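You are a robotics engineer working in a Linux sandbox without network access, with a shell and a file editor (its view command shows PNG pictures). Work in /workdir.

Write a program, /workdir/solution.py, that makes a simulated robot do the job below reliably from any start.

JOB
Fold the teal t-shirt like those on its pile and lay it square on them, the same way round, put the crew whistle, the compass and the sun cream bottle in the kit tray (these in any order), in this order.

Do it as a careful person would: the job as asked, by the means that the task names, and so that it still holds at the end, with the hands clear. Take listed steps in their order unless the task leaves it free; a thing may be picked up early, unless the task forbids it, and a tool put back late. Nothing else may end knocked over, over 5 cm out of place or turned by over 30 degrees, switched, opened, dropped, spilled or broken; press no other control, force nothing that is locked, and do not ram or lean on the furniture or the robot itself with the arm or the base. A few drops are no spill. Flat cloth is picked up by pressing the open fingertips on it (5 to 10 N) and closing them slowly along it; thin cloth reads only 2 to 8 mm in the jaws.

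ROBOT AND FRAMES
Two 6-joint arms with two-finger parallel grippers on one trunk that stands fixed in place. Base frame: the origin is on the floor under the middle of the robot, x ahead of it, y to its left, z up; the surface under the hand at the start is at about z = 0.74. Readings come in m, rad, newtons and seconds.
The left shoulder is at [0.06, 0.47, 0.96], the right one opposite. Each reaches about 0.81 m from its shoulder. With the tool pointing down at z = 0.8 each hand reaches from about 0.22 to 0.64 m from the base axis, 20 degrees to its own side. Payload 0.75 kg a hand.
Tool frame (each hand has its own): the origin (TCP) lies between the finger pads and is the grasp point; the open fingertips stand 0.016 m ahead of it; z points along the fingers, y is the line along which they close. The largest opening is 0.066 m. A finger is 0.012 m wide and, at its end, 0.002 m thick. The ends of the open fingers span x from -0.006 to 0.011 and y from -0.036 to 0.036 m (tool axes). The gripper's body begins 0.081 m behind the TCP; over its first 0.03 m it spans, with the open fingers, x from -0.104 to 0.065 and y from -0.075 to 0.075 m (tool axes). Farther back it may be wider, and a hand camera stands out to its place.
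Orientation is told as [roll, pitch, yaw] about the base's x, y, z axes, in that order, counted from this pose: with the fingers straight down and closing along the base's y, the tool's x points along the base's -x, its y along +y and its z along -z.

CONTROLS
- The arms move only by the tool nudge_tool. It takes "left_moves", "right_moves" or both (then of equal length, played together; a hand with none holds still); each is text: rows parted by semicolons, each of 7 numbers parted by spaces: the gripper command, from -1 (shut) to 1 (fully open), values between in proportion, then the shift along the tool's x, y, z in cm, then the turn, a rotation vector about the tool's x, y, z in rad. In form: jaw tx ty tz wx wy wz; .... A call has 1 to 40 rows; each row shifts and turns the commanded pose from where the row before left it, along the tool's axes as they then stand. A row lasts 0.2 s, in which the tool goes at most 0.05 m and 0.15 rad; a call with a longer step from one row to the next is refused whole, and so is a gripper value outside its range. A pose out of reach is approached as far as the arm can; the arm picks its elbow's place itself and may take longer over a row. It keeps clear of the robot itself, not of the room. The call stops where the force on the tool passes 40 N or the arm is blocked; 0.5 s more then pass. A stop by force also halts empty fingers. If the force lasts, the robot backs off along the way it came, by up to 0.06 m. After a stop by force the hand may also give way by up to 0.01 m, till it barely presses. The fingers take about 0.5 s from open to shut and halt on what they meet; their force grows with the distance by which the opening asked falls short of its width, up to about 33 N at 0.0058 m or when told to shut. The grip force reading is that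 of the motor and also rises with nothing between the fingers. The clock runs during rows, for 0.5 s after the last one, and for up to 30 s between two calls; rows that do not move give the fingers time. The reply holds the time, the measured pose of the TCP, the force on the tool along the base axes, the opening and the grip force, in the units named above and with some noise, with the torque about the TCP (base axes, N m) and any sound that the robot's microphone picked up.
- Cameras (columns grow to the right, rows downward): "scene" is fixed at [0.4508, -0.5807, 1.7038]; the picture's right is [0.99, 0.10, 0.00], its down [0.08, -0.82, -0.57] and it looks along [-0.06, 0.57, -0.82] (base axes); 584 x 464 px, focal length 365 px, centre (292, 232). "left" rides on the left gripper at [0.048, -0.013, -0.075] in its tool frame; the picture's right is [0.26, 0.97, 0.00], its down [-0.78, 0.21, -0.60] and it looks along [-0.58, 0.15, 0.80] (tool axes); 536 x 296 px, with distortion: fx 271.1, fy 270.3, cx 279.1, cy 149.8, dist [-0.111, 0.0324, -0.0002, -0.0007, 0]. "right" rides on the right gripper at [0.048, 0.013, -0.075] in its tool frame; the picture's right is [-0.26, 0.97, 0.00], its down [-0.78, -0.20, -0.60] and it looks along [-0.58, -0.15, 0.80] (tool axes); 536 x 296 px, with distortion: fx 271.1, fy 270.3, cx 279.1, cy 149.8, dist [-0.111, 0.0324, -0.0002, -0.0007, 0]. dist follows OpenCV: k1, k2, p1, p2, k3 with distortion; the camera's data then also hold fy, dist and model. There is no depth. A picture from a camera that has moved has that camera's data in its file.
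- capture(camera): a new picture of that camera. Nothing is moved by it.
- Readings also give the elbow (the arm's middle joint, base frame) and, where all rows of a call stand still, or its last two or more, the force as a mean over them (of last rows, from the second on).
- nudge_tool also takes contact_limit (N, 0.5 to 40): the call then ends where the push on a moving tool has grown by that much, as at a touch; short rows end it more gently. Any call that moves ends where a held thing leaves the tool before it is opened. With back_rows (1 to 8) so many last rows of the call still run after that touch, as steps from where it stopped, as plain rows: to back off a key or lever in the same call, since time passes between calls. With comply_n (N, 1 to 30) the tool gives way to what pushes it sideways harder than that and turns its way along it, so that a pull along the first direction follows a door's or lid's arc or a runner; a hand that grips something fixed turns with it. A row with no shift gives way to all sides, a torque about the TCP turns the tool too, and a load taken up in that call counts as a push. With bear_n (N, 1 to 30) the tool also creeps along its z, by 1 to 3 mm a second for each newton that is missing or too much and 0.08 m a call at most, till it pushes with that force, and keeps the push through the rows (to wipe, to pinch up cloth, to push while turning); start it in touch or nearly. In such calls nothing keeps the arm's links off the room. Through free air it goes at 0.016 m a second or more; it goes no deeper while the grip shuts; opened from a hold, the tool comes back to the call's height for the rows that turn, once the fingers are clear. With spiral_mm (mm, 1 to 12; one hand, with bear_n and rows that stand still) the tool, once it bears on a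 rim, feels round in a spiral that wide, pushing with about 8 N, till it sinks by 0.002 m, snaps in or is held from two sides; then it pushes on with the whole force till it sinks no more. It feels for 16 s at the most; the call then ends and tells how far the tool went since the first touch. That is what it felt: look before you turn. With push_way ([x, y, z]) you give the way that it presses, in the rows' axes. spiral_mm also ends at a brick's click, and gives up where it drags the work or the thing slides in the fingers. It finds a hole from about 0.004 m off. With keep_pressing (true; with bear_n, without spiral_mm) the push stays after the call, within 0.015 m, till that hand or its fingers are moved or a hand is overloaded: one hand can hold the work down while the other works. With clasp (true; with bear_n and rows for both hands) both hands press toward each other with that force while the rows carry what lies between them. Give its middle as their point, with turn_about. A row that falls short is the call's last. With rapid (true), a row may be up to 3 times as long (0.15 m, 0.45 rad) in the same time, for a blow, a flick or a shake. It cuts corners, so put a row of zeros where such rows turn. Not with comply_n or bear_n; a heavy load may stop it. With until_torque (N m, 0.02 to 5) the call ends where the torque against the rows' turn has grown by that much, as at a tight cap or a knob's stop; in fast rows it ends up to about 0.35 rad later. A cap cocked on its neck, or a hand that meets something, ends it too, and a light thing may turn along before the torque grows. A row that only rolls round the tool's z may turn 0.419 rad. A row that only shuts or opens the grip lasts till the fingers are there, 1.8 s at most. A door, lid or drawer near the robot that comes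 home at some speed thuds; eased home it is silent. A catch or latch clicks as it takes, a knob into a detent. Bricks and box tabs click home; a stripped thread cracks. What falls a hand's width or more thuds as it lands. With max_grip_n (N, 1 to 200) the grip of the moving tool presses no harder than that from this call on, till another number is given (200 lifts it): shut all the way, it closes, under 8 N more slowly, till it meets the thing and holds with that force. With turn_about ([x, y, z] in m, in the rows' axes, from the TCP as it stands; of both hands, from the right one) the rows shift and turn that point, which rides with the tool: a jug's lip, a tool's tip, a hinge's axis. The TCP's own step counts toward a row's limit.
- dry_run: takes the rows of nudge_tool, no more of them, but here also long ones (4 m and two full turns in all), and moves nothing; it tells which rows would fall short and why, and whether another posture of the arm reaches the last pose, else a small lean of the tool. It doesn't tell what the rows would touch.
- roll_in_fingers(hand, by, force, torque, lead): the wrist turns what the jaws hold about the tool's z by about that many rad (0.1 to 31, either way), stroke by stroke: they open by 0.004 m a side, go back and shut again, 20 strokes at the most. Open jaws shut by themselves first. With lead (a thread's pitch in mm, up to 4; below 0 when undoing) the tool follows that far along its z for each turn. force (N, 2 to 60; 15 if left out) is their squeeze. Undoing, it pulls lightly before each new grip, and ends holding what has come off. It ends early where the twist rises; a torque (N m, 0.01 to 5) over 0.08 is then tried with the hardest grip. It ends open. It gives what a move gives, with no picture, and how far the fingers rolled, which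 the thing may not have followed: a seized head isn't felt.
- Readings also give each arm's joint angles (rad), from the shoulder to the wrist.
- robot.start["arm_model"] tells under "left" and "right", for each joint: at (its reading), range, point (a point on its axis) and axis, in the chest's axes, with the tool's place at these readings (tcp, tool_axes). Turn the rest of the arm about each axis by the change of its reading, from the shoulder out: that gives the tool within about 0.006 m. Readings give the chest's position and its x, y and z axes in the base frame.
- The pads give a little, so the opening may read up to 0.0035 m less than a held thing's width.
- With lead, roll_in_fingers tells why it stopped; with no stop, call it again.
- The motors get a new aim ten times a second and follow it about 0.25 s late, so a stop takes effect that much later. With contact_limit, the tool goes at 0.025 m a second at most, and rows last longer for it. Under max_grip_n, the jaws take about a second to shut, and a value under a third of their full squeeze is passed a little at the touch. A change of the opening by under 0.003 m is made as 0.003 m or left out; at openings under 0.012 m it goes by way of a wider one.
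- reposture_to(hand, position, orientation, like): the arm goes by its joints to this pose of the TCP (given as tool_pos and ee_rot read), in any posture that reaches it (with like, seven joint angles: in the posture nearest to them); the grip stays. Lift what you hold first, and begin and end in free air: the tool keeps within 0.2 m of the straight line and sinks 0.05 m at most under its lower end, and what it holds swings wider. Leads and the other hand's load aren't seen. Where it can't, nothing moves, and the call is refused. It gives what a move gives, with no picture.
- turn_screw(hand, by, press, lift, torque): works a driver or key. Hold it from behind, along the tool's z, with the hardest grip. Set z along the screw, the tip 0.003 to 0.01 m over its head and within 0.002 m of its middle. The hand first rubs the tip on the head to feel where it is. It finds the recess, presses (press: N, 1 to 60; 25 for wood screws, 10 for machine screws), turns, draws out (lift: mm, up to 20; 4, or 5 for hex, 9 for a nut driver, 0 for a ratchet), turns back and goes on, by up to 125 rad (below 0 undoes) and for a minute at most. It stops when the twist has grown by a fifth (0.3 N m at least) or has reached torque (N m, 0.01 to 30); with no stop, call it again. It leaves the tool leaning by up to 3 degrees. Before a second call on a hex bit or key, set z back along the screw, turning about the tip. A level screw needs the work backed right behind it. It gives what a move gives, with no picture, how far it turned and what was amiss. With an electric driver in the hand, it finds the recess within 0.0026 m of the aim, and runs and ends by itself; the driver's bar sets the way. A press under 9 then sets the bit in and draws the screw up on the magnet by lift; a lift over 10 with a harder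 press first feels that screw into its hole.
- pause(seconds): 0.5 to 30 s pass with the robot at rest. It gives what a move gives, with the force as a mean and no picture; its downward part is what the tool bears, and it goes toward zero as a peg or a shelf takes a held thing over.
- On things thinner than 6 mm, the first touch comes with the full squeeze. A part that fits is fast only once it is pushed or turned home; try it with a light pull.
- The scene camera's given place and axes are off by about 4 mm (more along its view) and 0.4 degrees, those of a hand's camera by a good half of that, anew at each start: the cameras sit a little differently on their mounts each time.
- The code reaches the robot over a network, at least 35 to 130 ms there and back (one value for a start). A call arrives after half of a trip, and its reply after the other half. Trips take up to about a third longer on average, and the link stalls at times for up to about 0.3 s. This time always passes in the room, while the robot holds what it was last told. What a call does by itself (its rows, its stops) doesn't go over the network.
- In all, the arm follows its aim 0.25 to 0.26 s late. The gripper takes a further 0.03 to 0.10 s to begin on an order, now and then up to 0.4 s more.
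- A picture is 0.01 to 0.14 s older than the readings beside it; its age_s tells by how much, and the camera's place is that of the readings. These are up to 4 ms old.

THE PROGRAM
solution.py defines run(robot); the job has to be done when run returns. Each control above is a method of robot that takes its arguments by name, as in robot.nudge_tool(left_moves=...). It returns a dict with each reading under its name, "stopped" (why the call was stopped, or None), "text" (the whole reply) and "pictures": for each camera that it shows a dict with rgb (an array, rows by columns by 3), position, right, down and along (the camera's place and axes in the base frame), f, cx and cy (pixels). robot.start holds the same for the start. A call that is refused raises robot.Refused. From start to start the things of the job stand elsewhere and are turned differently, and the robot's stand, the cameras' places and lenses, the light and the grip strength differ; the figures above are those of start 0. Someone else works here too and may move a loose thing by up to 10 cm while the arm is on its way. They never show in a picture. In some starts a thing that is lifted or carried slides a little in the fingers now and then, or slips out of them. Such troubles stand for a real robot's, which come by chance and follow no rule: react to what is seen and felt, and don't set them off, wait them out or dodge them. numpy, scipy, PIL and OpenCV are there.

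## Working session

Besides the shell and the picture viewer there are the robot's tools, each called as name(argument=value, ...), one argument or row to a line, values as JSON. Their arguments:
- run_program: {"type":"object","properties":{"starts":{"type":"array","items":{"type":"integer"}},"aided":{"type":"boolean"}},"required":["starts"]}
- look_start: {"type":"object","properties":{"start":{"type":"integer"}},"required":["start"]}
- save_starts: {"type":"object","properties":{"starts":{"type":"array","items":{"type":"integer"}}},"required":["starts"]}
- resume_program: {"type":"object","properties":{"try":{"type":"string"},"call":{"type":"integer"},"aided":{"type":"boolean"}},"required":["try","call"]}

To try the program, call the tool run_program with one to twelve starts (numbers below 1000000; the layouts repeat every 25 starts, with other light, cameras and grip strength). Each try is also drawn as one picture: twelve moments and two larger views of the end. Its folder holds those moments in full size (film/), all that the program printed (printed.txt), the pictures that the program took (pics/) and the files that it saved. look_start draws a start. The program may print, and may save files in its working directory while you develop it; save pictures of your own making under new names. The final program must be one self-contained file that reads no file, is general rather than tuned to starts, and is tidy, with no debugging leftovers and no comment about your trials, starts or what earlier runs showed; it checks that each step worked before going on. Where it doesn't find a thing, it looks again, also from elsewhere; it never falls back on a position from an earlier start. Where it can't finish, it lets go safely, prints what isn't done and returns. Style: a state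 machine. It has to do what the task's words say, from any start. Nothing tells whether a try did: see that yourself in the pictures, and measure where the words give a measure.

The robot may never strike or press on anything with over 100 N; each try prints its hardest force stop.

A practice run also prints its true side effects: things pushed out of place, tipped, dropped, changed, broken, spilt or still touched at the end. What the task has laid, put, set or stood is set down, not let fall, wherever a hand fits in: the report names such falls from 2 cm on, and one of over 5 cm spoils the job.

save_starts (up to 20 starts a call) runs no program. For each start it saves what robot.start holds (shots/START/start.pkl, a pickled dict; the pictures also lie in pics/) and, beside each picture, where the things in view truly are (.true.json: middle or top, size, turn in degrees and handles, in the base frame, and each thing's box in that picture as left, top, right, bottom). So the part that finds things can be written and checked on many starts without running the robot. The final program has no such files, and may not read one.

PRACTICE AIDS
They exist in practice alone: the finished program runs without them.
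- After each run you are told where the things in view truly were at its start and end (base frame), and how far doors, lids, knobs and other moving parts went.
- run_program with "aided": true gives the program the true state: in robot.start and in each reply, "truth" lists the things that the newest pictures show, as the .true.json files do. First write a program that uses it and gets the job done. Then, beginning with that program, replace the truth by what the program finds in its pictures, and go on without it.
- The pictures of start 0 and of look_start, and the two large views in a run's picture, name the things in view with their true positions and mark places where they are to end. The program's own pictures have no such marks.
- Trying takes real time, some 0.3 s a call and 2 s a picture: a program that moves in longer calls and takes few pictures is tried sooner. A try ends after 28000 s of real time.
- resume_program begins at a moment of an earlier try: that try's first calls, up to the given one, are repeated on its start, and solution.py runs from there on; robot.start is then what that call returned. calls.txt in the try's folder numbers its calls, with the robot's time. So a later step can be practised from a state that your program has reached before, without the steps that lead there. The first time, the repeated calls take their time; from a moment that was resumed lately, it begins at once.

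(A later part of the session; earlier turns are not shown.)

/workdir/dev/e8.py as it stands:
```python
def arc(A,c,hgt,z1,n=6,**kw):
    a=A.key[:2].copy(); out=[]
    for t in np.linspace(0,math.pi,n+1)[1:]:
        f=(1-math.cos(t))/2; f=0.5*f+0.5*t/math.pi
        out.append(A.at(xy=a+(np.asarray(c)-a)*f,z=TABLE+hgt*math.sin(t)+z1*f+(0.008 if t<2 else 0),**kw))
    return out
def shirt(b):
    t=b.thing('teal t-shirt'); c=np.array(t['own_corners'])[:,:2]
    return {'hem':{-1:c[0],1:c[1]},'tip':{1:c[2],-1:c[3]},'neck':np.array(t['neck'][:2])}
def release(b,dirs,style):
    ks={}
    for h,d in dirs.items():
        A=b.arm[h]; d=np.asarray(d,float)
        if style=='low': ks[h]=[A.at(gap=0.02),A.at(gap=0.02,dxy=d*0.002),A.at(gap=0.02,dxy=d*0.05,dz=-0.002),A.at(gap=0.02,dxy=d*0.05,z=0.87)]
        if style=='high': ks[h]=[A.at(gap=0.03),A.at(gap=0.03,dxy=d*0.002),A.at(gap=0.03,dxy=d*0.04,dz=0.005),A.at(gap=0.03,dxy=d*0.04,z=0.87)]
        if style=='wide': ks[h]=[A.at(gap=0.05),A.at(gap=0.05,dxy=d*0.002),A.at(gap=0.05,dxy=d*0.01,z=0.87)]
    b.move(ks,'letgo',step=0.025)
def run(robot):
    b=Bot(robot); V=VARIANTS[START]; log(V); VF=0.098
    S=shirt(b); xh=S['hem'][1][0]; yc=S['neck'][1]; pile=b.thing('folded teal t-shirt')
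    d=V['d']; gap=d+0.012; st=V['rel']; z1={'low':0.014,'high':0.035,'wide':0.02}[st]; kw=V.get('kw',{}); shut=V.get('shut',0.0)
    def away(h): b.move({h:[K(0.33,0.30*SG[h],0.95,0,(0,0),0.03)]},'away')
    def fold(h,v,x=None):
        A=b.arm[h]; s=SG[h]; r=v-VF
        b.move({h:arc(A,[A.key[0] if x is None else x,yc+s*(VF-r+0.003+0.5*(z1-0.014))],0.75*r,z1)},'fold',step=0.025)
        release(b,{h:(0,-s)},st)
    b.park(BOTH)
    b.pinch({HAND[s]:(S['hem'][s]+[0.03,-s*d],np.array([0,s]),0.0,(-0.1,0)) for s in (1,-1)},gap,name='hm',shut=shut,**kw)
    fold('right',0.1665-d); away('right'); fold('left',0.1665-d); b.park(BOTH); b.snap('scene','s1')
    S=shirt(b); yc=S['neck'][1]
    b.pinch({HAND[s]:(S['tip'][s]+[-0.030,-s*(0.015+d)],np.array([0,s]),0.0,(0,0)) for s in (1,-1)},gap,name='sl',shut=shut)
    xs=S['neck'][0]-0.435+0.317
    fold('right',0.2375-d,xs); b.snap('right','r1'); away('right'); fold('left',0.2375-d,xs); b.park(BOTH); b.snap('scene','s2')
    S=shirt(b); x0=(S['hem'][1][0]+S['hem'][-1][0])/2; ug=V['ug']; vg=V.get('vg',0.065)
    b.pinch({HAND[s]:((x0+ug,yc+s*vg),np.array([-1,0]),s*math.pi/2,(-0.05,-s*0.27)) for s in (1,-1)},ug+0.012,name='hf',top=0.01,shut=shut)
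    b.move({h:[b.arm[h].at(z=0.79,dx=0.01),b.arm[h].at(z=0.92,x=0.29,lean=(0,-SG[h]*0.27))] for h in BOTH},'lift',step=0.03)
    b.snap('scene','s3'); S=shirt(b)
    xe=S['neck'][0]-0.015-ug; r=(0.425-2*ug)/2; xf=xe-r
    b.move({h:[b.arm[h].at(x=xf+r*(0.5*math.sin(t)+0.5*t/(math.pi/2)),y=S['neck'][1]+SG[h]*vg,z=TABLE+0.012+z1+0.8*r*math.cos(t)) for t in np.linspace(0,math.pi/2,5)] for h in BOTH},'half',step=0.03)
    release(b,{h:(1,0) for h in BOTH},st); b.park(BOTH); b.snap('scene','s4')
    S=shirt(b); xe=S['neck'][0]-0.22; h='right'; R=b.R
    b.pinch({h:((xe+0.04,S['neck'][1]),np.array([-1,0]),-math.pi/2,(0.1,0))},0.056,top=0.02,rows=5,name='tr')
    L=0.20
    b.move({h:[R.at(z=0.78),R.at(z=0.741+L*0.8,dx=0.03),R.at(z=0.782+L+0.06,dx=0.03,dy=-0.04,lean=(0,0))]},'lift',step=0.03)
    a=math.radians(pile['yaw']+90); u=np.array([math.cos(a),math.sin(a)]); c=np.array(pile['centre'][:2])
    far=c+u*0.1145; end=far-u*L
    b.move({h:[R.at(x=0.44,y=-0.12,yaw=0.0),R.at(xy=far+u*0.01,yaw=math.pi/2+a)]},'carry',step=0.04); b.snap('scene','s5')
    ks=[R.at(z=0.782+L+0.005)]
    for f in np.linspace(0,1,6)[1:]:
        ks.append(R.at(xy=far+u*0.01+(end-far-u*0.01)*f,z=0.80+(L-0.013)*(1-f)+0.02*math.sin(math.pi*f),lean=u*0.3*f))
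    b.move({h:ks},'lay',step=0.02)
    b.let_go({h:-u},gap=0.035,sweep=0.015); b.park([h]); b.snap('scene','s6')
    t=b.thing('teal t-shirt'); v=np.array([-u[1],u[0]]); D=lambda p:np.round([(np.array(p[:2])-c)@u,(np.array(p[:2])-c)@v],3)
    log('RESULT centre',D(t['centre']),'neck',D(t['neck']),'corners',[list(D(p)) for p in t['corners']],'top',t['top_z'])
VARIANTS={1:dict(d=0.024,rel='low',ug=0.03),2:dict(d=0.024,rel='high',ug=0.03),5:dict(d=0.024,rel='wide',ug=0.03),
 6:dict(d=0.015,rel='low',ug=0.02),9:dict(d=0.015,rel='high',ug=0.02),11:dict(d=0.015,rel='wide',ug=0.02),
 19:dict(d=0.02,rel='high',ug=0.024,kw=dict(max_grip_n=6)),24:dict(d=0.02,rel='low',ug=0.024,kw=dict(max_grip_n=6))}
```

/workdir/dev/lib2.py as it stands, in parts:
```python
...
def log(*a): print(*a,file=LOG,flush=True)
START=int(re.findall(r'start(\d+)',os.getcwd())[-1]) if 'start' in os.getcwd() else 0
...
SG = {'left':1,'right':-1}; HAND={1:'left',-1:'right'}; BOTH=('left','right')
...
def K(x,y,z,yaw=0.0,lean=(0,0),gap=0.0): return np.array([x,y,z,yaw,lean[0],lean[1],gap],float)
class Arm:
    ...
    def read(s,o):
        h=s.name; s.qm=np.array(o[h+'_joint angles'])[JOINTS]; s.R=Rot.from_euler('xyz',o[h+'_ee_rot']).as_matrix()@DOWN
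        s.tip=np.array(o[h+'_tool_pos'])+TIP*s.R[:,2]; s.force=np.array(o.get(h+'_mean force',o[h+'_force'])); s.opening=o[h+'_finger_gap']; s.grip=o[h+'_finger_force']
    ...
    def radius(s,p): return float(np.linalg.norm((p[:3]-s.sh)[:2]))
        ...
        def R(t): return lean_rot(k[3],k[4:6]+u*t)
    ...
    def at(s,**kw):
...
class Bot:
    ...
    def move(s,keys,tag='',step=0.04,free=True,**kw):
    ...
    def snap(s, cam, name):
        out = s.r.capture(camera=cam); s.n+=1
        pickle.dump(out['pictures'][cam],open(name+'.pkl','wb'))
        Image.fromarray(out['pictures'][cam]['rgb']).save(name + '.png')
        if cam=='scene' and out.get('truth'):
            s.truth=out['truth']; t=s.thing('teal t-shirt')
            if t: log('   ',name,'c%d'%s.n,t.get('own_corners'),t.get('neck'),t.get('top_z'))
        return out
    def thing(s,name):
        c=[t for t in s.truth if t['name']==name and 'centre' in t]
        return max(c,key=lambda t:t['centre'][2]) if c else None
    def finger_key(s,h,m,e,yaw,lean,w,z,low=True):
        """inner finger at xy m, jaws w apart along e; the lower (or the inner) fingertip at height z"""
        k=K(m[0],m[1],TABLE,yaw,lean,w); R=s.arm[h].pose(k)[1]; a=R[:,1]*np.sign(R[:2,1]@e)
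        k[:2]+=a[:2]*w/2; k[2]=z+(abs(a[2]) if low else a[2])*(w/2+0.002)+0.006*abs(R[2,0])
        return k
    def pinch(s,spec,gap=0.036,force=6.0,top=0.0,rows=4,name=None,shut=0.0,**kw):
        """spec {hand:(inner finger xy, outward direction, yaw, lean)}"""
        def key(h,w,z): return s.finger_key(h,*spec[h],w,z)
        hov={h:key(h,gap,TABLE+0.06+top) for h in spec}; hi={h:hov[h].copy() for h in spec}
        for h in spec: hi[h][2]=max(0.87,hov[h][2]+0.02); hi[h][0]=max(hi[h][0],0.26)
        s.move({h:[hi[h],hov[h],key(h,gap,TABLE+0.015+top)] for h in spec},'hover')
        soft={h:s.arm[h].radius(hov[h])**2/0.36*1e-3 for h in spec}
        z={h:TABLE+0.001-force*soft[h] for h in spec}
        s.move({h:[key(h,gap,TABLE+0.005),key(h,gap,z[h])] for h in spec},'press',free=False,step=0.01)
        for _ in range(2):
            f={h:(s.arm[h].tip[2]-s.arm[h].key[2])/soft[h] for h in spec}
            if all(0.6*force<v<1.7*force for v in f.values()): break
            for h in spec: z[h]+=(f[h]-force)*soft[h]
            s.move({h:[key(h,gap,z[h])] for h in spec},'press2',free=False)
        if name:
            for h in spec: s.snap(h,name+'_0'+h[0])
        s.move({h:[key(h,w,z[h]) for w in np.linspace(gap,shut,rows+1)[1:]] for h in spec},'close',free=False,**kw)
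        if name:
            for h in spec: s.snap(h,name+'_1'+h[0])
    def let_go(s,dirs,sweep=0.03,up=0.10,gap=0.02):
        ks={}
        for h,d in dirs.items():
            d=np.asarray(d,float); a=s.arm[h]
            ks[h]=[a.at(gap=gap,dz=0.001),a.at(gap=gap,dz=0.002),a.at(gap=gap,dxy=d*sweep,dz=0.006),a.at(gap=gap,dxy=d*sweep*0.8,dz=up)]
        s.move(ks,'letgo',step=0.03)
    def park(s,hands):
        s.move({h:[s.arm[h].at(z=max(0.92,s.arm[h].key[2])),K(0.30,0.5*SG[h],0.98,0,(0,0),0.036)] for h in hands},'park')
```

```bash
cd /workdir; python3 - <<'E'
s=open('dev/lib2.py').read()
i=s.index("    def pinch(s,spec"); j=s.index("    def let_go")
s=s[:i]+'''    def pinch(s,spec,gap=0.036,force=11.0,top=0.0,rows=4,name=None,least=0.0012):
        """spec {hand:(inner finger xy, outward direction, yaw, lean)}"""
        spec=dict(spec)
        for attempt,extra in enumerate((0.0,0.08,-0.08)):
            def key(h,w,z):
                m,e,yaw,lean=spec[h]; return s.finger_key(h,m-e*0.003*attempt,e,yaw,np.array(lean)-e*extra,w,z)
            ks={}
            for h in spec:
                hov=key(h,gap,TABLE+0.05+top); hi=hov.copy(); hi[2]=max(0.87,hov[2]+0.02)
                ks[h]=([hi,hov] if attempt==0 else [s.arm[h].at(dz=0.02),key(h,gap,TABLE+0.035+top)])+[key(h,gap,TABLE+0.015+top)]
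            s.move(ks,'hover')
            soft={h:s.arm[h].radius(ks[h][-1])**2/0.36*1e-3 for h in spec}
            z={h:TABLE+0.002-(force-3)*soft[h] for h in spec}
            s.move({h:[key(h,gap,TABLE+0.005),key(h,gap,z[h])] for h in spec},'press',free=False,step=0.01)
            for _ in range(3):
                low=[h for h in spec if s.arm[h].force[2]<0.75*force]
                if not low: break
                for h in low: z[h]-=max(0.0015,(force-max(3,s.arm[h].force[2]))*soft[h])
                s.move({h:[key(h,gap,z[h])] for h in low},'press2',free=False)
            if name:
                for h in spec: s.snap(h,name+'_0'+h[0]+'x'*attempt)
            s.move({h:[key(h,w,z[h]-0.03*(gap-w)) for w in np.linspace(gap,0,rows+1)[1:]] for h in spec},'close',free=False)
            if name:
                for h in spec: s.snap(h,name+'_1'+h[0]+'x'*attempt)
            spec={h:v for h,v in spec.items() if not least<s.arm[h].opening<0.02}
            if not spec: return True
        return False
'''+s[j:]
open('dev/lib2.py','w').write(s)
s=open('dev/e8.py').read()
i=s.index("def run(robot)")
s=s[:i]+'''def run(robot):
    b=Bot(robot); V=VARIANTS[START]; log(V); VF=0.098
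    S=shirt(b); xh=S['hem'][1][0]; yc=S['neck'][1]; pile=b.thing('folded teal t-shirt')
    def away(h): b.move({h:[K(0.33,0.30*SG[h],0.95,0,(0,0),0.03)]},'away')
    def fold(h,v,x=None):
        A=b.arm[h]; s=SG[h]; r=v-VF
        b.move({h:arc(A,[A.key[0] if x is None else x,yc+s*(VF-r+0.006)],0.75*r,0.02)},'fold',step=0.025)
        release(b,{h:(0,-s)},'wide')
    b.park(BOTH); d=0.02
    if not b.pinch({HAND[s]:(S['hem'][s]+[0.03,-s*d],np.array([0,s]),0.0,(-0.1,-s*V['hl'])) for s in (1,-1)},0.032,name='hm'): return
    fold('right',0.1665-d); away('right'); fold('left',0.1665-d); b.park(BOTH); b.snap('scene','s1')
    S=shirt(b); yc=S['neck'][1]; d=0.017
    if not b.pinch({HAND[s]:(S['tip'][s]+[-0.042,-s*(0.021+d)],np.array([0,s]),0.0,(0,-s*0.05)) for s in (1,-1)},0.03,force=9): return
    xs=S['neck'][0]-0.435+0.305
    fold('right',0.2315-d,xs); away('right'); fold('left',0.2315-d,xs); b.park(BOTH); b.snap('scene','s2')
    S=shirt(b); x0=(S['hem'][1][0]+S['hem'][-1][0])/2; ug=0.024; d=V['d']; vg=0.096-d; y0=(S['hem'][1][1]+S['hem'][-1][1])/2
    yaw0,roll,lam=V['roll']; back=-0.3 if yaw0 else -0.12
    if not b.pinch({HAND[s]:((x0+ug,y0+s*vg),np.array([0,s]),s*yaw0,(back,-s*V['fl'])) for s in (1,-1)},d+0.02,name='hf',top=0.01): return
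    b.move({h:[b.arm[h].at(z=0.79,dx=0.015,yaw=SG[h]*(yaw0+0.15*roll),lean=(back,-SG[h]*0.35)),b.arm[h].at(z=0.92,x=0.30,yaw=SG[h]*(yaw0+0.5*roll),lean=(0,-SG[h]*lam))] for h in BOTH},'lift',step=0.03)
    b.snap('scene','s3'); S=shirt(b)
    xe=S['neck'][0]-0.02-ug; r=(0.415-2*ug)/2; xf=xe-r
    b.move({h:[b.arm[h].at(x=xf+r*(0.5*math.sin(t)+0.5*t/(math.pi/2)),y=S['neck'][1]+SG[h]*vg,z=TABLE+0.035+0.8*r*math.cos(t),yaw=SG[h]*(yaw0+roll*(0.6+0.4*t/(math.pi/2)))) for t in np.linspace(0,math.pi/2,5)] for h in BOTH},'half',step=0.03)
    b.snap('scene','s3b')
    b.move({h:[b.arm[h].at(gap=0.04),b.arm[h].at(gap=0.04,dy=SG[h]*0.003),b.arm[h].at(gap=0.04,dy=SG[h]*0.05,dz=0.015),b.arm[h].at(gap=0.04,dy=SG[h]*0.07,z=0.9)] for h in BOTH},'letgo',step=0.025)
    b.park(BOTH); b.snap('scene','s4')
    S=shirt(b); xe=S['neck'][0]-0.22; h='right'; R=b.R
    if not b.pinch({h:((xe+0.04,S['neck'][1]),np.array([-1,0]),-math.pi/2,(0.1,0))},0.056,top=0.02,rows=5,name='tr',force=14): return
    L=0.20
    b.move({h:[R.at(z=0.78),R.at(z=0.741+L*0.8,dx=0.03),R.at(z=0.782+L+0.06,dx=0.03,dy=-0.04,lean=(0,0))]},'lift',step=0.03)
    a=math.radians(pile['yaw']+90); u=np.array([math.cos(a),math.sin(a)]); c=np.array(pile['centre'][:2])
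    far=c+u*0.1145; end=far-u*L
    b.move({h:[R.at(x=0.44,y=-0.12,yaw=0.0),R.at(xy=far+u*0.01,yaw=math.pi/2+a)]},'carry',step=0.04); b.snap('scene','s5')
    ks=[R.at(z=0.782+L+0.005)]
    for f in np.linspace(0,1,6)[1:]:
        ks.append(R.at(xy=far+u*0.01+(end-far-u*0.01)*f,z=0.80+(L-0.013)*(1-f)+0.02*math.sin(math.pi*f),lean=u*0.3*f))
    b.move({h:ks},'lay',step=0.02)
    b.let_go({h:-u},gap=0.035,sweep=0.015); b.park([h]); b.snap('scene','s6')
    t=b.thing('teal t-shirt'); v=np.array([-u[1],u[0]]); D=lambda p:np.round([(np.array(p[:2])-c)@u,(np.array(p[:2])-c)@v],3)
    log('RESULT centre',D(t['centre']),'neck',D(t['neck']),'corners',[list(D(p)) for p in t['corners']],'top',t['top_z'])
VARIANTS={1:dict(hl=0.08,d=0.025,fl=0.2,roll=(0,2.0,0.55)),6:dict(hl=0.14,d=0.032,fl=0.27,roll=(0,2.0,0.55)),5:dict(hl=0.08,d=0.025,fl=0.2,roll=(0,0,0.3)),
 11:dict(hl=0.14,d=0.025,fl=0.27,roll=(-math.pi,3.0,0.55)),19:dict(hl=0.11,d=0.032,fl=0.2,roll=(-math.pi,3.0,0.7)),24:dict(hl=0.11,d=0.025,fl=0.27,roll=(0,1.57,0.4))}
'''
open('dev/e9.py','w').write(s)
E
cat dev/lib2.py dev/e9.py > solution.py; for s in 1 11 19; do python3 dev/fake.py $s | tail -4; done
```

```text
time 107.19999999999997 calls 63
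time 109.19999999999999 calls 63
JOINT LIMIT right [ 0.55  1.3   0.    1.    2.54  0.93 -1.84] call 47
JOINT LIMIT right [ 0.54  1.29  0.    1.01  2.54  0.94 -1.84] call 47
JOINT LIMIT right [ 0.54  1.29  0.    1.02  2.54  0.94 -1.85] call 47
time 121.99999999999996 calls 65
```

run_program(
  starts=[1,6,5,11,19,24],
  aided=true,
)

```text
start 1: the program ran to its end; ended at 47 s after 34 calls; force stops 0; side effects: crew tee is still touched; picture: runs/011_start1/film.png
truly, at the start (base frame, m): teal t-shirt middle [0.461, 0.05, 0.742], its own corners (two of the hem, then the upper outer ends) [[0.23, -0.117, 0.742], [0.23, 0.216, 0.742], [0.576, 0.302, 0.743], [0.576, -0.202, 0.743]], the middle of its top edge [0.664, 0.05, 0.742], 100% lying open; crew whistle middle [0.236, 0.548, 0.75], turned -21.0 degrees; kit tray top [0.318, 0.34, 0.744], turned -88.0 degrees; compass middle [0.388, 0.487, 0.749], turned 152.0 degrees; sun cream bottle middle [0.611, -0.25, 0.783], turned -87.0 degrees; kit tray middle [0.318, 0.34, 0.757], turned -88.0 degrees; folded teal t-shirt middle [0.338, -0.302, 0.771], turned -91.0 degrees; folded teal t-shirt middle [0.336, -0.3, 0.75], turned -94.0 degrees
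truly, at the end (base frame, m): teal t-shirt middle [0.453, 0.051, 0.745], its own corners (two of the hem, then the upper outer ends) [[0.231, -0.004, 0.757], [0.25, 0.123, 0.762], [0.544, 0.275, 0.751], [0.522, -0.184, 0.743]], the middle of its top edge [0.653, 0.042, 0.742], 85% lying open; crew whistle middle [0.236, 0.548, 0.75], turned -21.0 degrees; kit tray top [0.318, 0.34, 0.744], turned -88.0 degrees; sun cream bottle middle [0.611, -0.25, 0.783], turned -87.0 degrees; kit tray middle [0.318, 0.34, 0.757], turned -88.0 degrees; folded teal t-shirt middle [0.338, -0.302, 0.771], turned -91.0 degrees

start 6: the program ran to its end; ended at 110 s after 67 calls; force stops 0; side effects: none; picture: runs/011_start6/film.png
truly, at the start (base frame, m): teal t-shirt middle [0.461, 0.05, 0.742], its own corners (two of the hem, then the upper outer ends) [[0.229, -0.117, 0.742], [0.23, 0.216, 0.742], [0.576, 0.302, 0.743], [0.576, -0.203, 0.743]], the middle of its top edge [0.664, 0.05, 0.742], 100% lying open; crew whistle middle [0.445, 0.542, 0.75], turned -91.0 degrees; kit tray top [0.394, 0.361, 0.744], turned -84.0 degrees; compass middle [0.28, 0.527, 0.749], turned -58.0 degrees; sun cream bottle middle [0.636, -0.304, 0.783], turned -4.0 degrees; kit tray middle [0.394, 0.361, 0.757], turned -84.0 degrees; folded teal t-shirt middle [0.357, -0.309, 0.771], turned -97.0 degrees; folded teal t-shirt middle [0.355, -0.312, 0.75], turned -99.0 degrees
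truly, at the end (base frame, m): teal t-shirt middle [0.359, -0.316, 0.8], its own corners (two of the hem, then the upper outer ends) [[0.478, -0.292, 0.783], [0.445, -0.409, 0.771], [0.385, -0.267, 0.81], [0.38, -0.348, 0.797]], the middle of its top edge [0.434, -0.314, 0.783], 27% lying open; crew whistle middle [0.445, 0.542, 0.75], turned -91.0 degrees; kit tray top [0.394, 0.361, 0.744], turned -84.0 degrees; compass middle [0.28, 0.527, 0.749], turned -58.0 degrees; sun cream bottle middle [0.636, -0.304, 0.783], turned -4.0 degrees; folded teal t-shirt middle [0.357, -0.309, 0.771], turned -97.0 degrees; kit tray middle [0.394, 0.361, 0.757], turned -84.0 degrees; folded teal t-shirt middle [0.355, -0.312, 0.75], turned -99.0 degrees

start 5: the program ran to its end; ended at 21 s after 22 calls; force stops 0; side effects: crew tee is still touched; picture: runs/011_start5/film.png
truly, at the start (base frame, m): teal t-shirt middle [0.461, 0.05, 0.742], its own corners (two of the hem, then the upper outer ends) [[0.229, -0.117, 0.742], [0.23, 0.216, 0.742], [0.576, 0.302, 0.743], [0.576, -0.203, 0.743]], the middle of its top edge [0.664, 0.05, 0.742], 100% lying open; crew whistle middle [0.578, 0.361, 0.75], turned -48.0 degrees; kit tray top [0.316, 0.346, 0.744], turned -89.0 degrees; compass middle [0.392, 0.502, 0.749], turned 116.0 degrees; sun cream bottle middle [0.645, -0.343, 0.783], turned -10.0 degrees; kit tray middle [0.316, 0.346, 0.757], turned -89.0 degrees; folded teal t-shirt middle [0.357, -0.295, 0.771], turned -99.0 degrees; folded teal t-shirt middle [0.355, -0.297, 0.75], turned -101.0 degrees
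truly, at the end (base frame, m): teal t-shirt middle [0.459, 0.05, 0.742], its own corners (two of the hem, then the upper outer ends) [[0.241, -0.09, 0.748], [0.237, 0.205, 0.744], [0.572, 0.301, 0.742], [0.572, -0.202, 0.742]], the middle of its top edge [0.66, 0.05, 0.742], 100% lying open; crew whistle middle [0.578, 0.361, 0.75], turned -48.0 degrees; kit tray top [0.316, 0.346, 0.744], turned -89.0 degrees; compass middle [0.392, 0.502, 0.749], turned 116.0 degrees; sun cream bottle middle [0.645, -0.343, 0.783], turned -10.0 degrees; kit tray middle [0.316, 0.346, 0.757], turned -89.0 degrees; folded teal t-shirt middle [0.355, -0.297, 0.75], turned -101.0 degrees; folded teal t-shirt middle [0.357, -0.295, 0.771], turned -99.0 degrees

start 11: the program ran to its end; ended at 113 s after 66 calls; force stops 1, the hardest at 40 N; side effects: none; picture: runs/011_start11/film.png
truly, at the start (base frame, m): teal t-shirt middle [0.461, 0.05, 0.742], its own corners (two of the hem, then the upper outer ends) [[0.23, -0.117, 0.742], [0.23, 0.216, 0.742], [0.576, 0.302, 0.743], [0.576, -0.202, 0.743]], the middle of its top edge [0.664, 0.05, 0.742], 100% lying open; crew whistle middle [0.504, 0.405, 0.75], turned -114.0 degrees; kit tray top [0.307, 0.371, 0.744], turned -94.0 degrees; compass middle [0.401, 0.532, 0.749], turned -59.0 degrees; sun cream bottle middle [0.62, -0.297, 0.783], turned 171.0 degrees; kit tray middle [0.307, 0.371, 0.757], turned -94.0 degrees; folded teal t-shirt middle [0.387, -0.32, 0.771], turned -92.0 degrees; folded teal t-shirt middle [0.385, -0.319, 0.75], turned -95.0 degrees
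truly, at the end (base frame, m): teal t-shirt middle [0.417, -0.331, 0.799], its own corners (two of the hem, then the upper outer ends) [[0.476, -0.299, 0.783], [0.445, -0.356, 0.783], [0.532, -0.401, 0.743], [0.445, -0.379, 0.799]], the middle of its top edge [0.503, -0.361, 0.763], 25% lying open; crew whistle middle [0.504, 0.405, 0.75], turned -114.0 degrees; kit tray top [0.307, 0.371, 0.744], turned -94.0 degrees; compass middle [0.401, 0.532, 0.749], turned -59.0 degrees; sun cream bottle middle [0.62, -0.297, 0.783], turned 171.0 degrees; kit tray middle [0.307, 0.371, 0.757], turned -94.0 degrees; folded teal t-shirt middle [0.387, -0.32, 0.771], turned -92.0 degrees; folded teal t-shirt middle [0.385, -0.319, 0.75], turned -95.0 degrees

start 19: the program ran to its end; ended at 20 s after 19 calls; force stops 0; side effects: crew tee is still touched; picture: runs/011_start19/film.png
truly, at the start (base frame, m): teal t-shirt middle [0.461, 0.05, 0.742], its own corners (two of the hem, then the upper outer ends) [[0.229, -0.117, 0.742], [0.23, 0.216, 0.742], [0.576, 0.302, 0.743], [0.576, -0.203, 0.743]], the middle of its top edge [0.664, 0.05, 0.742], 100% lying open; crew whistle middle [0.378, 0.521, 0.75], turned -171.0 degrees; kit tray top [0.339, 0.381, 0.744], turned -110.0 degrees; compass middle [0.302, 0.588, 0.749], turned -1.0 degrees; sun cream bottle middle [0.699, -0.309, 0.783], turned -34.0 degrees; kit tray middle [0.339, 0.381, 0.757], turned -110.0 degrees; folded teal t-shirt middle [0.402, -0.342, 0.771], turned -106.0 degrees; folded teal t-shirt middle [0.401, -0.339, 0.75], turned -109.0 degrees
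truly, at the end (base frame, m): teal t-shirt middle [0.462, 0.05, 0.742], its own corners (two of the hem, then the upper outer ends) [[0.244, -0.102, 0.743], [0.244, 0.197, 0.745], [0.576, 0.302, 0.743], [0.575, -0.203, 0.742]], the middle of its top edge [0.664, 0.05, 0.742], 100% lying open; crew whistle middle [0.378, 0.521, 0.75], turned -171.0 degrees; kit tray top [0.339, 0.381, 0.744], turned -110.0 degrees; compass middle [0.302, 0.588, 0.749], turned -1.0 degrees; sun cream bottle middle [0.699, -0.309, 0.783], turned -34.0 degrees; kit tray middle [0.339, 0.381, 0.757], turned -110.0 degrees; folded teal t-shirt middle [0.401, -0.339, 0.75], turned -109.0 degrees; folded teal t-shirt middle [0.402, -0.342, 0.771], turned -106.0 degrees

start 24: the program ran to its end; ended at 98 s after 70 calls; force stops 4, the hardest at 40 N; side effects: none; picture: runs/011_start24/film.png
truly, at the start (base frame, m): teal t-shirt middle [0.461, 0.05, 0.742], its own corners (two of the hem, then the upper outer ends) [[0.229, -0.117, 0.742], [0.23, 0.216, 0.742], [0.576, 0.302, 0.743], [0.576, -0.203, 0.743]], the middle of its top edge [0.664, 0.05, 0.742], 100% lying open; crew whistle middle [0.468, 0.525, 0.75], turned 134.0 degrees; kit tray top [0.311, 0.341, 0.744], turned -83.0 degrees; compass middle [0.368, 0.592, 0.749], turned -78.0 degrees; sun cream bottle middle [0.605, -0.25, 0.783], turned -171.0 degrees; kit tray middle [0.311, 0.341, 0.757], turned -83.0 degrees; folded teal t-shirt middle [0.376, -0.319, 0.771], turned -98.0 degrees; folded teal t-shirt middle [0.374, -0.321, 0.75], turned -101.0 degrees
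truly, at the end (base frame, m): teal t-shirt middle [0.478, 0.012, 0.755], its own corners (two of the hem, then the upper outer ends) [[0.57, -0.011, 0.767], [0.378, -0.02, 0.776], [0.49, 0.005, 0.76], [0.503, 0.078, 0.752]], the middle of its top edge [0.59, 0.037, 0.742], 27% lying open; crew whistle middle [0.468, 0.525, 0.75], turned 134.0 degrees; kit tray top [0.311, 0.341, 0.744], turned -83.0 degrees; compass middle [0.368, 0.592, 0.749], turned -78.0 degrees; sun cream bottle middle [0.605, -0.25, 0.783], turned -171.0 degrees; kit tray middle [0.311, 0.341, 0.757], turned -83.0 degrees; folded teal t-shirt middle [0.374, -0.321, 0.75], turned -101.0 degrees; folded teal t-shirt middle [0.376, -0.319, 0.771], turned -98.0 degrees
```

```bash
cd /workdir; python3 dev/grid.py 011 1,6,5,11,19,24 s2:0.2:0.7:-0.15:0.25:0.746,s4:0.3:0.68:-0.15:0.25:0.75,s6:0.2:0.56:-0.51:-0.11:0.79 0.0016; for s in 1 6 5 11 19 24; do echo $s $(grep "^close" runs/011_start$s/log.txt | sed 's/.*gap=\([0-9.]*\).*/\1/'); grep RESULT runs/011_start$s/log.txt | sed 's/np.float64//g'; grep -h "reach\|stopped" runs/011_start$s/log.txt | cut -c1-260; done
```

```text
1 0.0 0.0015 0.0021 0.0008 0.0021 0.0008 0.0008
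6 0.002 0.0 0.0 0.002 0.0023 0.002 0.0047 0.0047 0.0066
RESULT centre [ 0.003 -0.007] neck [0.077 0.004] corners [[(0.095), (-0.102)], [(0.107), (0.074)], [(-0.057), (0.07)], [(-0.087), (-0.092)]] top 0.83
5 0.0 0.0021 0.0 0.0
11 0.0019 0.0015 0.0023 0.0019 0.0 0.0038 0.0232 0.0042 0.0061
RESULT centre [ 0.03 -0.01] neck [ 0.117 -0.037] corners [[(-0.036), (-0.095)], [(0.144), (-0.088)], [(0.123), (0.065)], [(-0.055), (0.062)]] top 0.832
close   c40 t=67.7/407 l tip=[0.261 0.147 0.75 ] e=[-2. 21. 10.] tilt=27 F=[0. 2. 5.] gap=0.0232 ff=0.9 stopped in row 2 (left hand): the force on the tool passed its limit at 40 N (the readings 
19 0.0018 0.0 0.0 0.0
24 0.0135 0.0 0.0 0.0021 0.0021 0.0021 0.0016 0.0047 0.0372 0.0468 0.0
close   c7 t=10.5/38 l tip=[0.26  0.208 0.74 ] e=[ 0. 12.  2.] tilt=9 F=[ 2. -9.  1.] gap=0.0135 ff=0.0 stopped in row 4 (left hand): the force on the tool passed its limit at 40 N (the readings 
close   c7 t=10.5/38 r tip=[ 0.262 -0.106  0.743] e=[ 3. -9.  4.] tilt=9 F=[2. 6. 4.] gap=0.0 ff=10.2 stopped in row 4 (left hand): the force on the tool passed its limit at 40 N (the readings 
lift    c48 t=71.7/405 l tip=[0.302 0.177 0.922] e=[ 2. -1.  2.] tilt=23 F=[ 0. -1.  1.] gap=0.0 ff=26.1 stopped in row 7 (left hand): the held thing left the tool; the commanded pose is now the  
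lift    c48 t=71.7/405 r tip=[0.301 0.037 0.922] e=[1. 1. 2.] tilt=23 F=[0. 2. 1.] gap=0.0029 ff=33.1 stopped in row 7 (left hand): the held thing left the tool; the commanded pose is now the  
close   c58 t=88.1/490 r tip=[0.384 0.037 0.744] e=[-26.   1.  13.] tilt=6 F=[-0. -0.  1.] gap=0.0372 ff=0.0 stopped in row 2 (right hand): the force on the tool passed its limit at 40 N (the reading 
close   c64 t=92.9/527 r tip=[0.39  0.039 0.747] e=[-23.   3.  21.] tilt=10 F=[-5. -9.  0.] gap=0.0468 ff=0.1 stopped in row 2 (right hand): the force on the tool passed its limit at 40 N (the reading 
close   c69 t=97.9/570 r tip=[0.391 0.04  0.742] e=[-25.   4.  11.] tilt=5 F=[-0. -2.  2.] gap=0.0 ff=0.0 stopped in row 5 (right hand): the force on the tool passed its limit at 40 N (the reading 
```

View /workdir/dev/t.png

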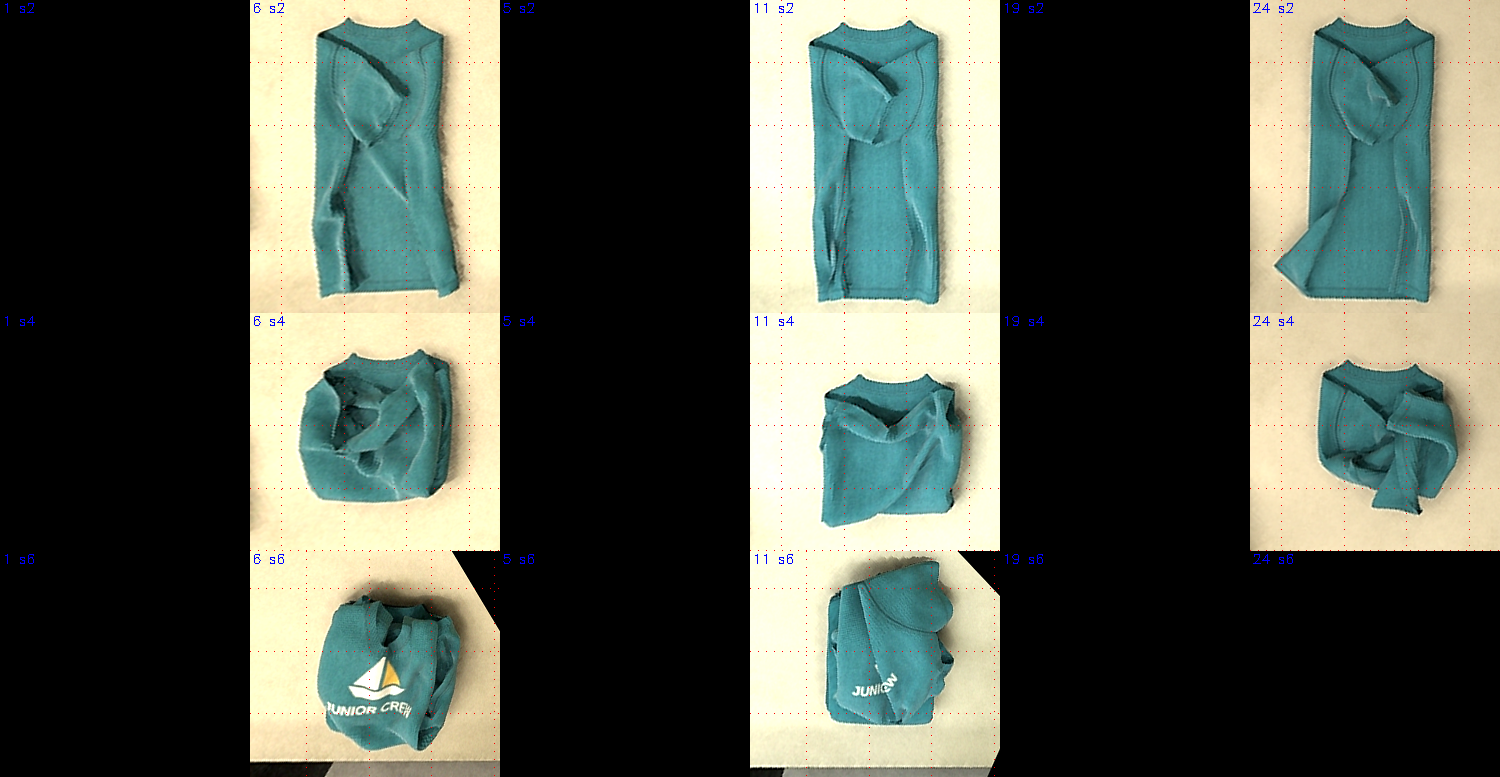

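```bash
cd /workdir; for s in 5 19; do echo $s; grep "^press\|^close" runs/011_start$s/log.txt | sed 's/c[0-9]* t=[0-9./]* //' | cut -c1-110 | head -22; done; python3 - <<'E'
import numpy as np, cv2
from PIL import Image
rows=[]
for items in ([(5,'hm_0l'),(5,'hm_1l'),(5,'hm_0lx'),(5,'hm_1lx'),(5,'hm_0lxx'),(5,'hm_1lxx')],[(19,'hm_0r'),(19,'hm_1r'),(19,'hm_0rx'),(19,'hm_1rx'),(19,'hm_0rxx'),(19,'hm_1rxx')],[(6,'hm_0r'),(6,'hm_1r'),(6,'hm_0l'),(6,'hm_1l'),(11,'hm_0l'),(11,'hm_1l')]):
    r=[]
    for s,n in items:
        im=np.array(Image.open(f'runs/011_start{s}/{n}.png'))[0:220,140:400].copy(); cv2.putText(im,f'{s} {n}',(2,12),0,0.45,(255,0,0),1); r.append(im)
    rows.append(np.hstack(r))
Image.fromarray(np.vstack(rows)).save('dev/m0.png')
E
```

```text
5
press   l tip=[0.26  0.212 0.741] e=[-0.  0. -1.] tilt=7 F=[ 2. -1.  3.] gap=0.033 ff=0.0  
press   r tip=[ 0.261 -0.114  0.745] e=[ 2. -1.  3.] tilt=7 F=[-2. -2. 15.] gap=0.0333 ff=1.2  
press2  l tip=[0.26  0.213 0.74 ] e=[-0.  1. -0.] tilt=7 F=[ 2. -0.  6.] gap=0.033 ff=0.2  
press2  l tip=[0.26  0.212 0.74 ] e=[-0.  0.  1.] tilt=7 F=[ 0.  2. 13.] gap=0.0333 ff=0.7  
close   l tip=[0.265 0.193 0.74 ] e=[ 5. -3.  4.] tilt=7 F=[-3.  6. 10.] gap=0.0 ff=3.8  
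close   r tip=[ 0.264 -0.096  0.745] e=[5. 1. 6.] tilt=7 F=[-3. -7. 12.] gap=0.0021 ff=32.7  
press   l tip=[0.261 0.209 0.743] e=[ 1.  1. -1.] tilt=11 F=[ 0. -1.  1.] gap=0.032 ff=0.0  
press2  l tip=[0.261 0.209 0.742] e=[1. 1. 0.] tilt=11 F=[-0.  3. 10.] gap=0.032 ff=0.5  
close   l tip=[0.267 0.189 0.74 ] e=[ 7. -4.  2.] tilt=11 F=[-3.  5.  6.] gap=0.0 ff=25.5  
press   l tip=[0.26  0.207 0.74 ] e=[-0.  1. -1.] tilt=6 F=[0. 0. 8.] gap=0.0315 ff=0.1  
press2  l tip=[0.26  0.207 0.74 ] e=[-0.  1.  1.] tilt=6 F=[ 1.  3. 12.] gap=0.0315 ff=0.1  
close   l tip=[0.263 0.188 0.74 ] e=[ 3. -2.  2.] tilt=6 F=[-3.  5. 10.] gap=0.0 ff=11.0  
19
press   l tip=[0.259 0.212 0.744] e=[-1. -0.  0.] tilt=8 F=[1. 0. 9.] gap=0.0333 ff=0.5  
press   r tip=[ 0.258 -0.114  0.743] e=[-1. -1.  1.] tilt=8 F=[-0. -3. 12.] gap=0.0333 ff=0.6  
close   l tip=[0.264 0.193 0.743] e=[ 4. -3.  3.] tilt=9 F=[-2.  6.  9.] gap=0.0018 ff=31.7  
close   r tip=[ 0.263 -0.094  0.742] e=[4. 3. 3.] tilt=9 F=[-4. -6.  7.] gap=0.0 ff=8.1  
press   r tip=[ 0.258 -0.11   0.744] e=[-0.  0.  1.] tilt=12 F=[ 0. -1.  9.] gap=0.0322 ff=0.6  
close   r tip=[ 0.26  -0.091  0.742] e=[1. 3. 2.] tilt=13 F=[-4. -6.  4.] gap=0.0 ff=4.3  
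press   r tip=[ 0.261 -0.107  0.742] e=[ 2. -0.  2.] tilt=6 F=[-2. -4.  7.] gap=0.0318 ff=0.1  
press2  r tip=[ 0.261 -0.106  0.742] e=[2. 1. 4.] tilt=6 F=[-2. -5.  9.] gap=0.0315 ff=0.0  
close   r tip=[ 0.265 -0.088  0.743] e=[6. 3. 6.] tilt=6 F=[-3. -8.  9.] gap=0.0 ff=21.8  
```

View /workdir/dev/m0.png

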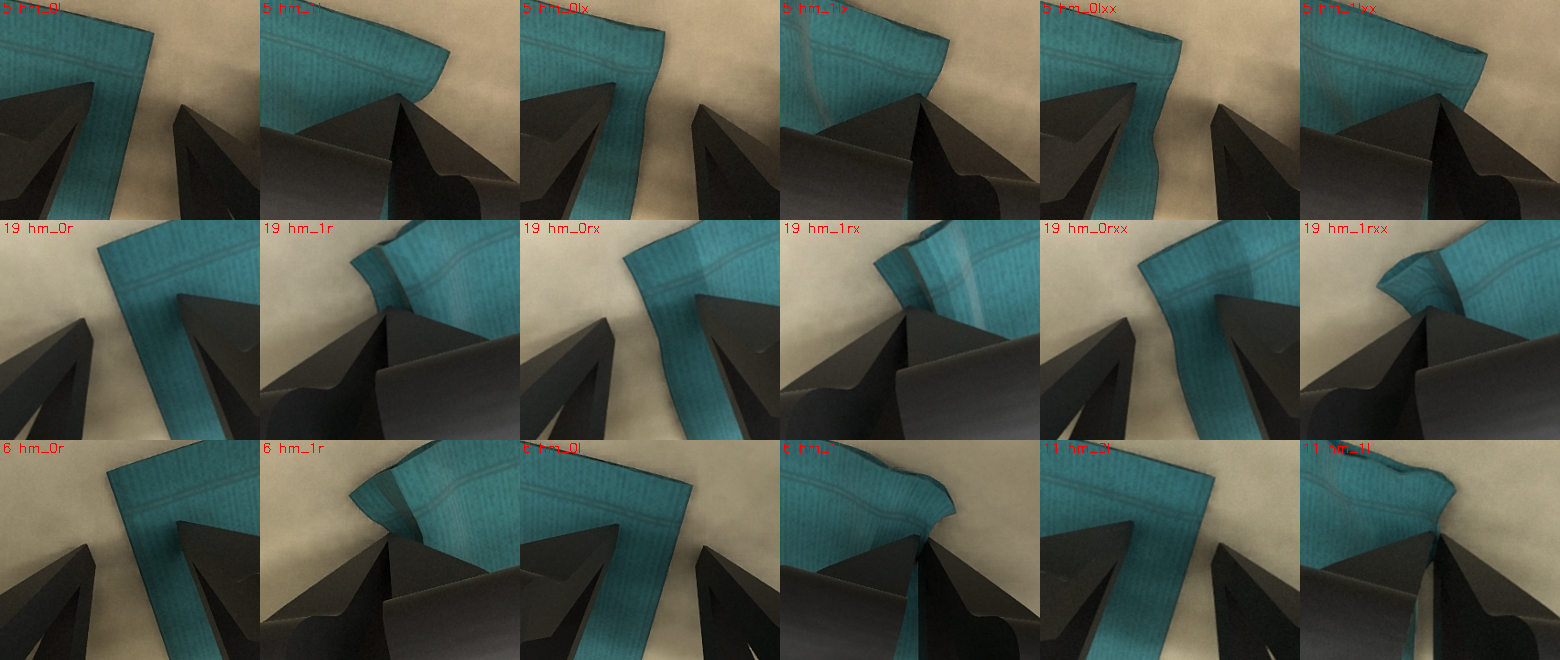

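```bash
cd /workdir; cat > dev/e10.py <<'E'
def run(robot):
    b=Bot(robot); b.park(BOTH); b.snap('scene','s0')
    for h in BOTH:
        s=SG[h]; A=b.arm[h]; i=0
        P=[(0.42,0.17,0.93,0,(0,0)),(0.42,0.17,0.86,0,(0,0)),(0.28,0.15,0.86,0,(0,0)),(0.28,0.15,0.79,0,(0,0)),(0.30,0.15,0.86,1.57,(0,0)),(0.30,0.07,0.86,1.57,(0,-0.27)),(0.40,0.05,0.88,1.57,(0,0)),
           (0.54,0.21,0.88,0,(0,0)),(0.54,0.21,0.80,0,(0,0)),(0.54,0.21,0.88,-1.57,(0,0)),(0.45,0.21,0.88,-3.0,(0,0)),(0.50,0.05,0.88,0,(0.3,-0.3))]
        for x,v,z,yaw,lean in P:
            b.move({h:[K(x,0.05+s*v,z,s*yaw,(lean[0],s*lean[1]),0.066)]},'m'); b.snap(h,f'{h[0]}{i}')
            pickle.dump((A.qm,A.R,A.tip,A.play),open(f'{h[0]}{i}.q','wb')); i+=1
        b.park([h])
E
cat dev/lib2.py dev/e10.py > solution.py; python3 dev/fake.py 1 | tail -3
```

```text
time 67.20000000000002 calls 52
```

run_program(
  starts=[5,19,1,9],
  aided=true,
)

```text
start 5: the program ran to its end; ended at 71 s after 52 calls; force stops 0; side effects: none; picture: runs/012_start5/film.png
truly, at the start (base frame, m): teal t-shirt middle [0.461, 0.05, 0.742], its own corners (two of the hem, then the upper outer ends) [[0.229, -0.117, 0.742], [0.23, 0.216, 0.742], [0.576, 0.302, 0.743], [0.576, -0.203, 0.743]], the middle of its top edge [0.664, 0.05, 0.742], 100% lying open; crew whistle middle [0.578, 0.361, 0.75], turned -48.0 degrees; kit tray top [0.316, 0.346, 0.744], turned -89.0 degrees; compass middle [0.392, 0.502, 0.749], turned 116.0 degrees; sun cream bottle middle [0.645, -0.343, 0.783], turned -10.0 degrees; kit tray middle [0.316, 0.346, 0.757], turned -89.0 degrees; folded teal t-shirt middle [0.357, -0.295, 0.771], turned -99.0 degrees; folded teal t-shirt middle [0.355, -0.297, 0.75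], turned -101.0 degrees
truly, at the end (base frame, m): teal t-shirt middle [0.461, 0.05, 0.742], its own corners (two of the hem, then the upper outer ends) [[0.229, -0.117, 0.742], [0.23, 0.216, 0.742], [0.576, 0.302, 0.743], [0.576, -0.203, 0.743]], the middle of its top edge [0.664, 0.05, 0.742], 100% lying open; crew whistle middle [0.578, 0.361, 0.75], turned -48.0 degrees; kit tray top [0.316, 0.346, 0.744], turned -89.0 degrees; compass middle [0.392, 0.502, 0.749], turned 116.0 degrees; sun cream bottle middle [0.645, -0.343, 0.783], turned -10.0 degrees; kit tray middle [0.316, 0.346, 0.757], turned -89.0 degrees; folded teal t-shirt middle [0.357, -0.295, 0.771], turned -99.0 degrees; folded teal t-shirt middle [0.355, -0.297, 0.75], turned -101.0 degrees

start 19: the program ran to its end; ended at 71 s after 52 calls; force stops 0; side effects: none; picture: runs/012_start19/film.png
truly, at the start (base frame, m): teal t-shirt middle [0.461, 0.05, 0.742], its own corners (two of the hem, then the upper outer ends) [[0.229, -0.117, 0.742], [0.23, 0.216, 0.742], [0.576, 0.302, 0.743], [0.576, -0.203, 0.743]], the middle of its top edge [0.664, 0.05, 0.742], 100% lying open; crew whistle middle [0.378, 0.521, 0.75], turned -171.0 degrees; kit tray top [0.339, 0.381, 0.744], turned -110.0 degrees; compass middle [0.302, 0.588, 0.749], turned -1.0 degrees; sun cream bottle middle [0.699, -0.309, 0.783], turned -34.0 degrees; kit tray middle [0.339, 0.381, 0.757], turned -110.0 degrees; folded teal t-shirt middle [0.402, -0.342, 0.771], turned -106.0 degrees; folded teal t-shirt middle [0.401, -0.339, 0.75], turned -109.0 degrees
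truly, at the end (base frame, m): teal t-shirt middle [0.461, 0.05, 0.742], its own corners (two of the hem, then the upper outer ends) [[0.229, -0.117, 0.742], [0.23, 0.216, 0.742], [0.576, 0.302, 0.743], [0.576, -0.203, 0.743]], the middle of its top edge [0.664, 0.05, 0.742], 100% lying open; crew whistle middle [0.378, 0.521, 0.75], turned -171.0 degrees; kit tray top [0.339, 0.381, 0.744], turned -110.0 degrees; compass middle [0.302, 0.588, 0.749], turned -1.0 degrees; sun cream bottle middle [0.699, -0.309, 0.783], turned -34.0 degrees; kit tray middle [0.339, 0.381, 0.757], turned -110.0 degrees; folded teal t-shirt middle [0.402, -0.342, 0.771], turned -106.0 degrees; folded teal t-shirt middle [0.401, -0.339, 0.75], turned -109.0 degrees

start 1: the program ran to its end; ended at 70 s after 52 calls; force stops 0; side effects: none; picture: runs/012_start1/film.png
truly, at the start (base frame, m): teal t-shirt middle [0.461, 0.05, 0.742], its own corners (two of the hem, then the upper outer ends) [[0.23, -0.117, 0.742], [0.23, 0.216, 0.742], [0.576, 0.302, 0.743], [0.576, -0.202, 0.743]], the middle of its top edge [0.664, 0.05, 0.742], 100% lying open; crew whistle middle [0.236, 0.548, 0.75], turned -21.0 degrees; kit tray top [0.318, 0.34, 0.744], turned -88.0 degrees; compass middle [0.388, 0.487, 0.749], turned 152.0 degrees; sun cream bottle middle [0.611, -0.25, 0.783], turned -87.0 degrees; kit tray middle [0.318, 0.34, 0.757], turned -88.0 degrees; folded teal t-shirt middle [0.338, -0.302, 0.771], turned -91.0 degrees; folded teal t-shirt middle [0.336, -0.3, 0.75], turned -94.0 degrees
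truly, at the end (base frame, m): teal t-shirt middle [0.461, 0.05, 0.742], its own corners (two of the hem, then the upper outer ends) [[0.23, -0.117, 0.742], [0.23, 0.216, 0.742], [0.576, 0.302, 0.743], [0.576, -0.202, 0.743]], the middle of its top edge [0.664, 0.05, 0.742], 100% lying open; crew whistle middle [0.236, 0.548, 0.75], turned -21.0 degrees; kit tray top [0.318, 0.34, 0.744], turned -88.0 degrees; compass middle [0.388, 0.487, 0.749], turned 152.0 degrees; sun cream bottle middle [0.611, -0.25, 0.783], turned -87.0 degrees; kit tray middle [0.318, 0.34, 0.757], turned -88.0 degrees; folded teal t-shirt middle [0.338, -0.302, 0.771], turned -91.0 degrees; folded teal t-shirt middle [0.336, -0.3, 0.75], turned -94.0 degrees

start 9: the program ran to its end; ended at 72 s after 52 calls; force stops 0; side effects: none; picture: runs/012_start9/film.png
truly, at the start (base frame, m): teal t-shirt middle [0.461, 0.05, 0.742], its own corners (two of the hem, then the upper outer ends) [[0.229, -0.117, 0.742], [0.23, 0.216, 0.742], [0.576, 0.302, 0.743], [0.576, -0.203, 0.743]], the middle of its top edge [0.664, 0.05, 0.742], 100% lying open; crew whistle middle [0.267, 0.516, 0.75], turned -11.0 degrees; kit tray top [0.363, 0.368, 0.744], turned -123.0 degrees; compass middle [0.333, 0.638, 0.749], turned 39.0 degrees; sun cream bottle middle [0.577, -0.355, 0.783], turned 83.0 degrees; kit tray middle [0.363, 0.368, 0.757], turned -123.0 degrees; folded teal t-shirt middle [0.352, -0.295, 0.771], turned -100.0 degrees; folded teal t-shirt middle [0.35, -0.296, 0.75], turned -103.0 degrees
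truly, at the end (base frame, m): teal t-shirt middle [0.461, 0.05, 0.742], its own corners (two of the hem, then the upper outer ends) [[0.229, -0.117, 0.742], [0.23, 0.216, 0.742], [0.576, 0.302, 0.743], [0.576, -0.203, 0.743]], the middle of its top edge [0.664, 0.05, 0.742], 100% lying open; crew whistle middle [0.267, 0.516, 0.75], turned -11.0 degrees; kit tray top [0.363, 0.368, 0.744], turned -123.0 degrees; compass middle [0.333, 0.638, 0.749], turned 39.0 degrees; sun cream bottle middle [0.577, -0.355, 0.783], turned 83.0 degrees; kit tray middle [0.363, 0.368, 0.757], turned -123.0 degrees; folded teal t-shirt middle [0.352, -0.295, 0.771], turned -100.0 degrees; folded teal t-shirt middle [0.35, -0.296, 0.75], turned -103.0 degrees
```

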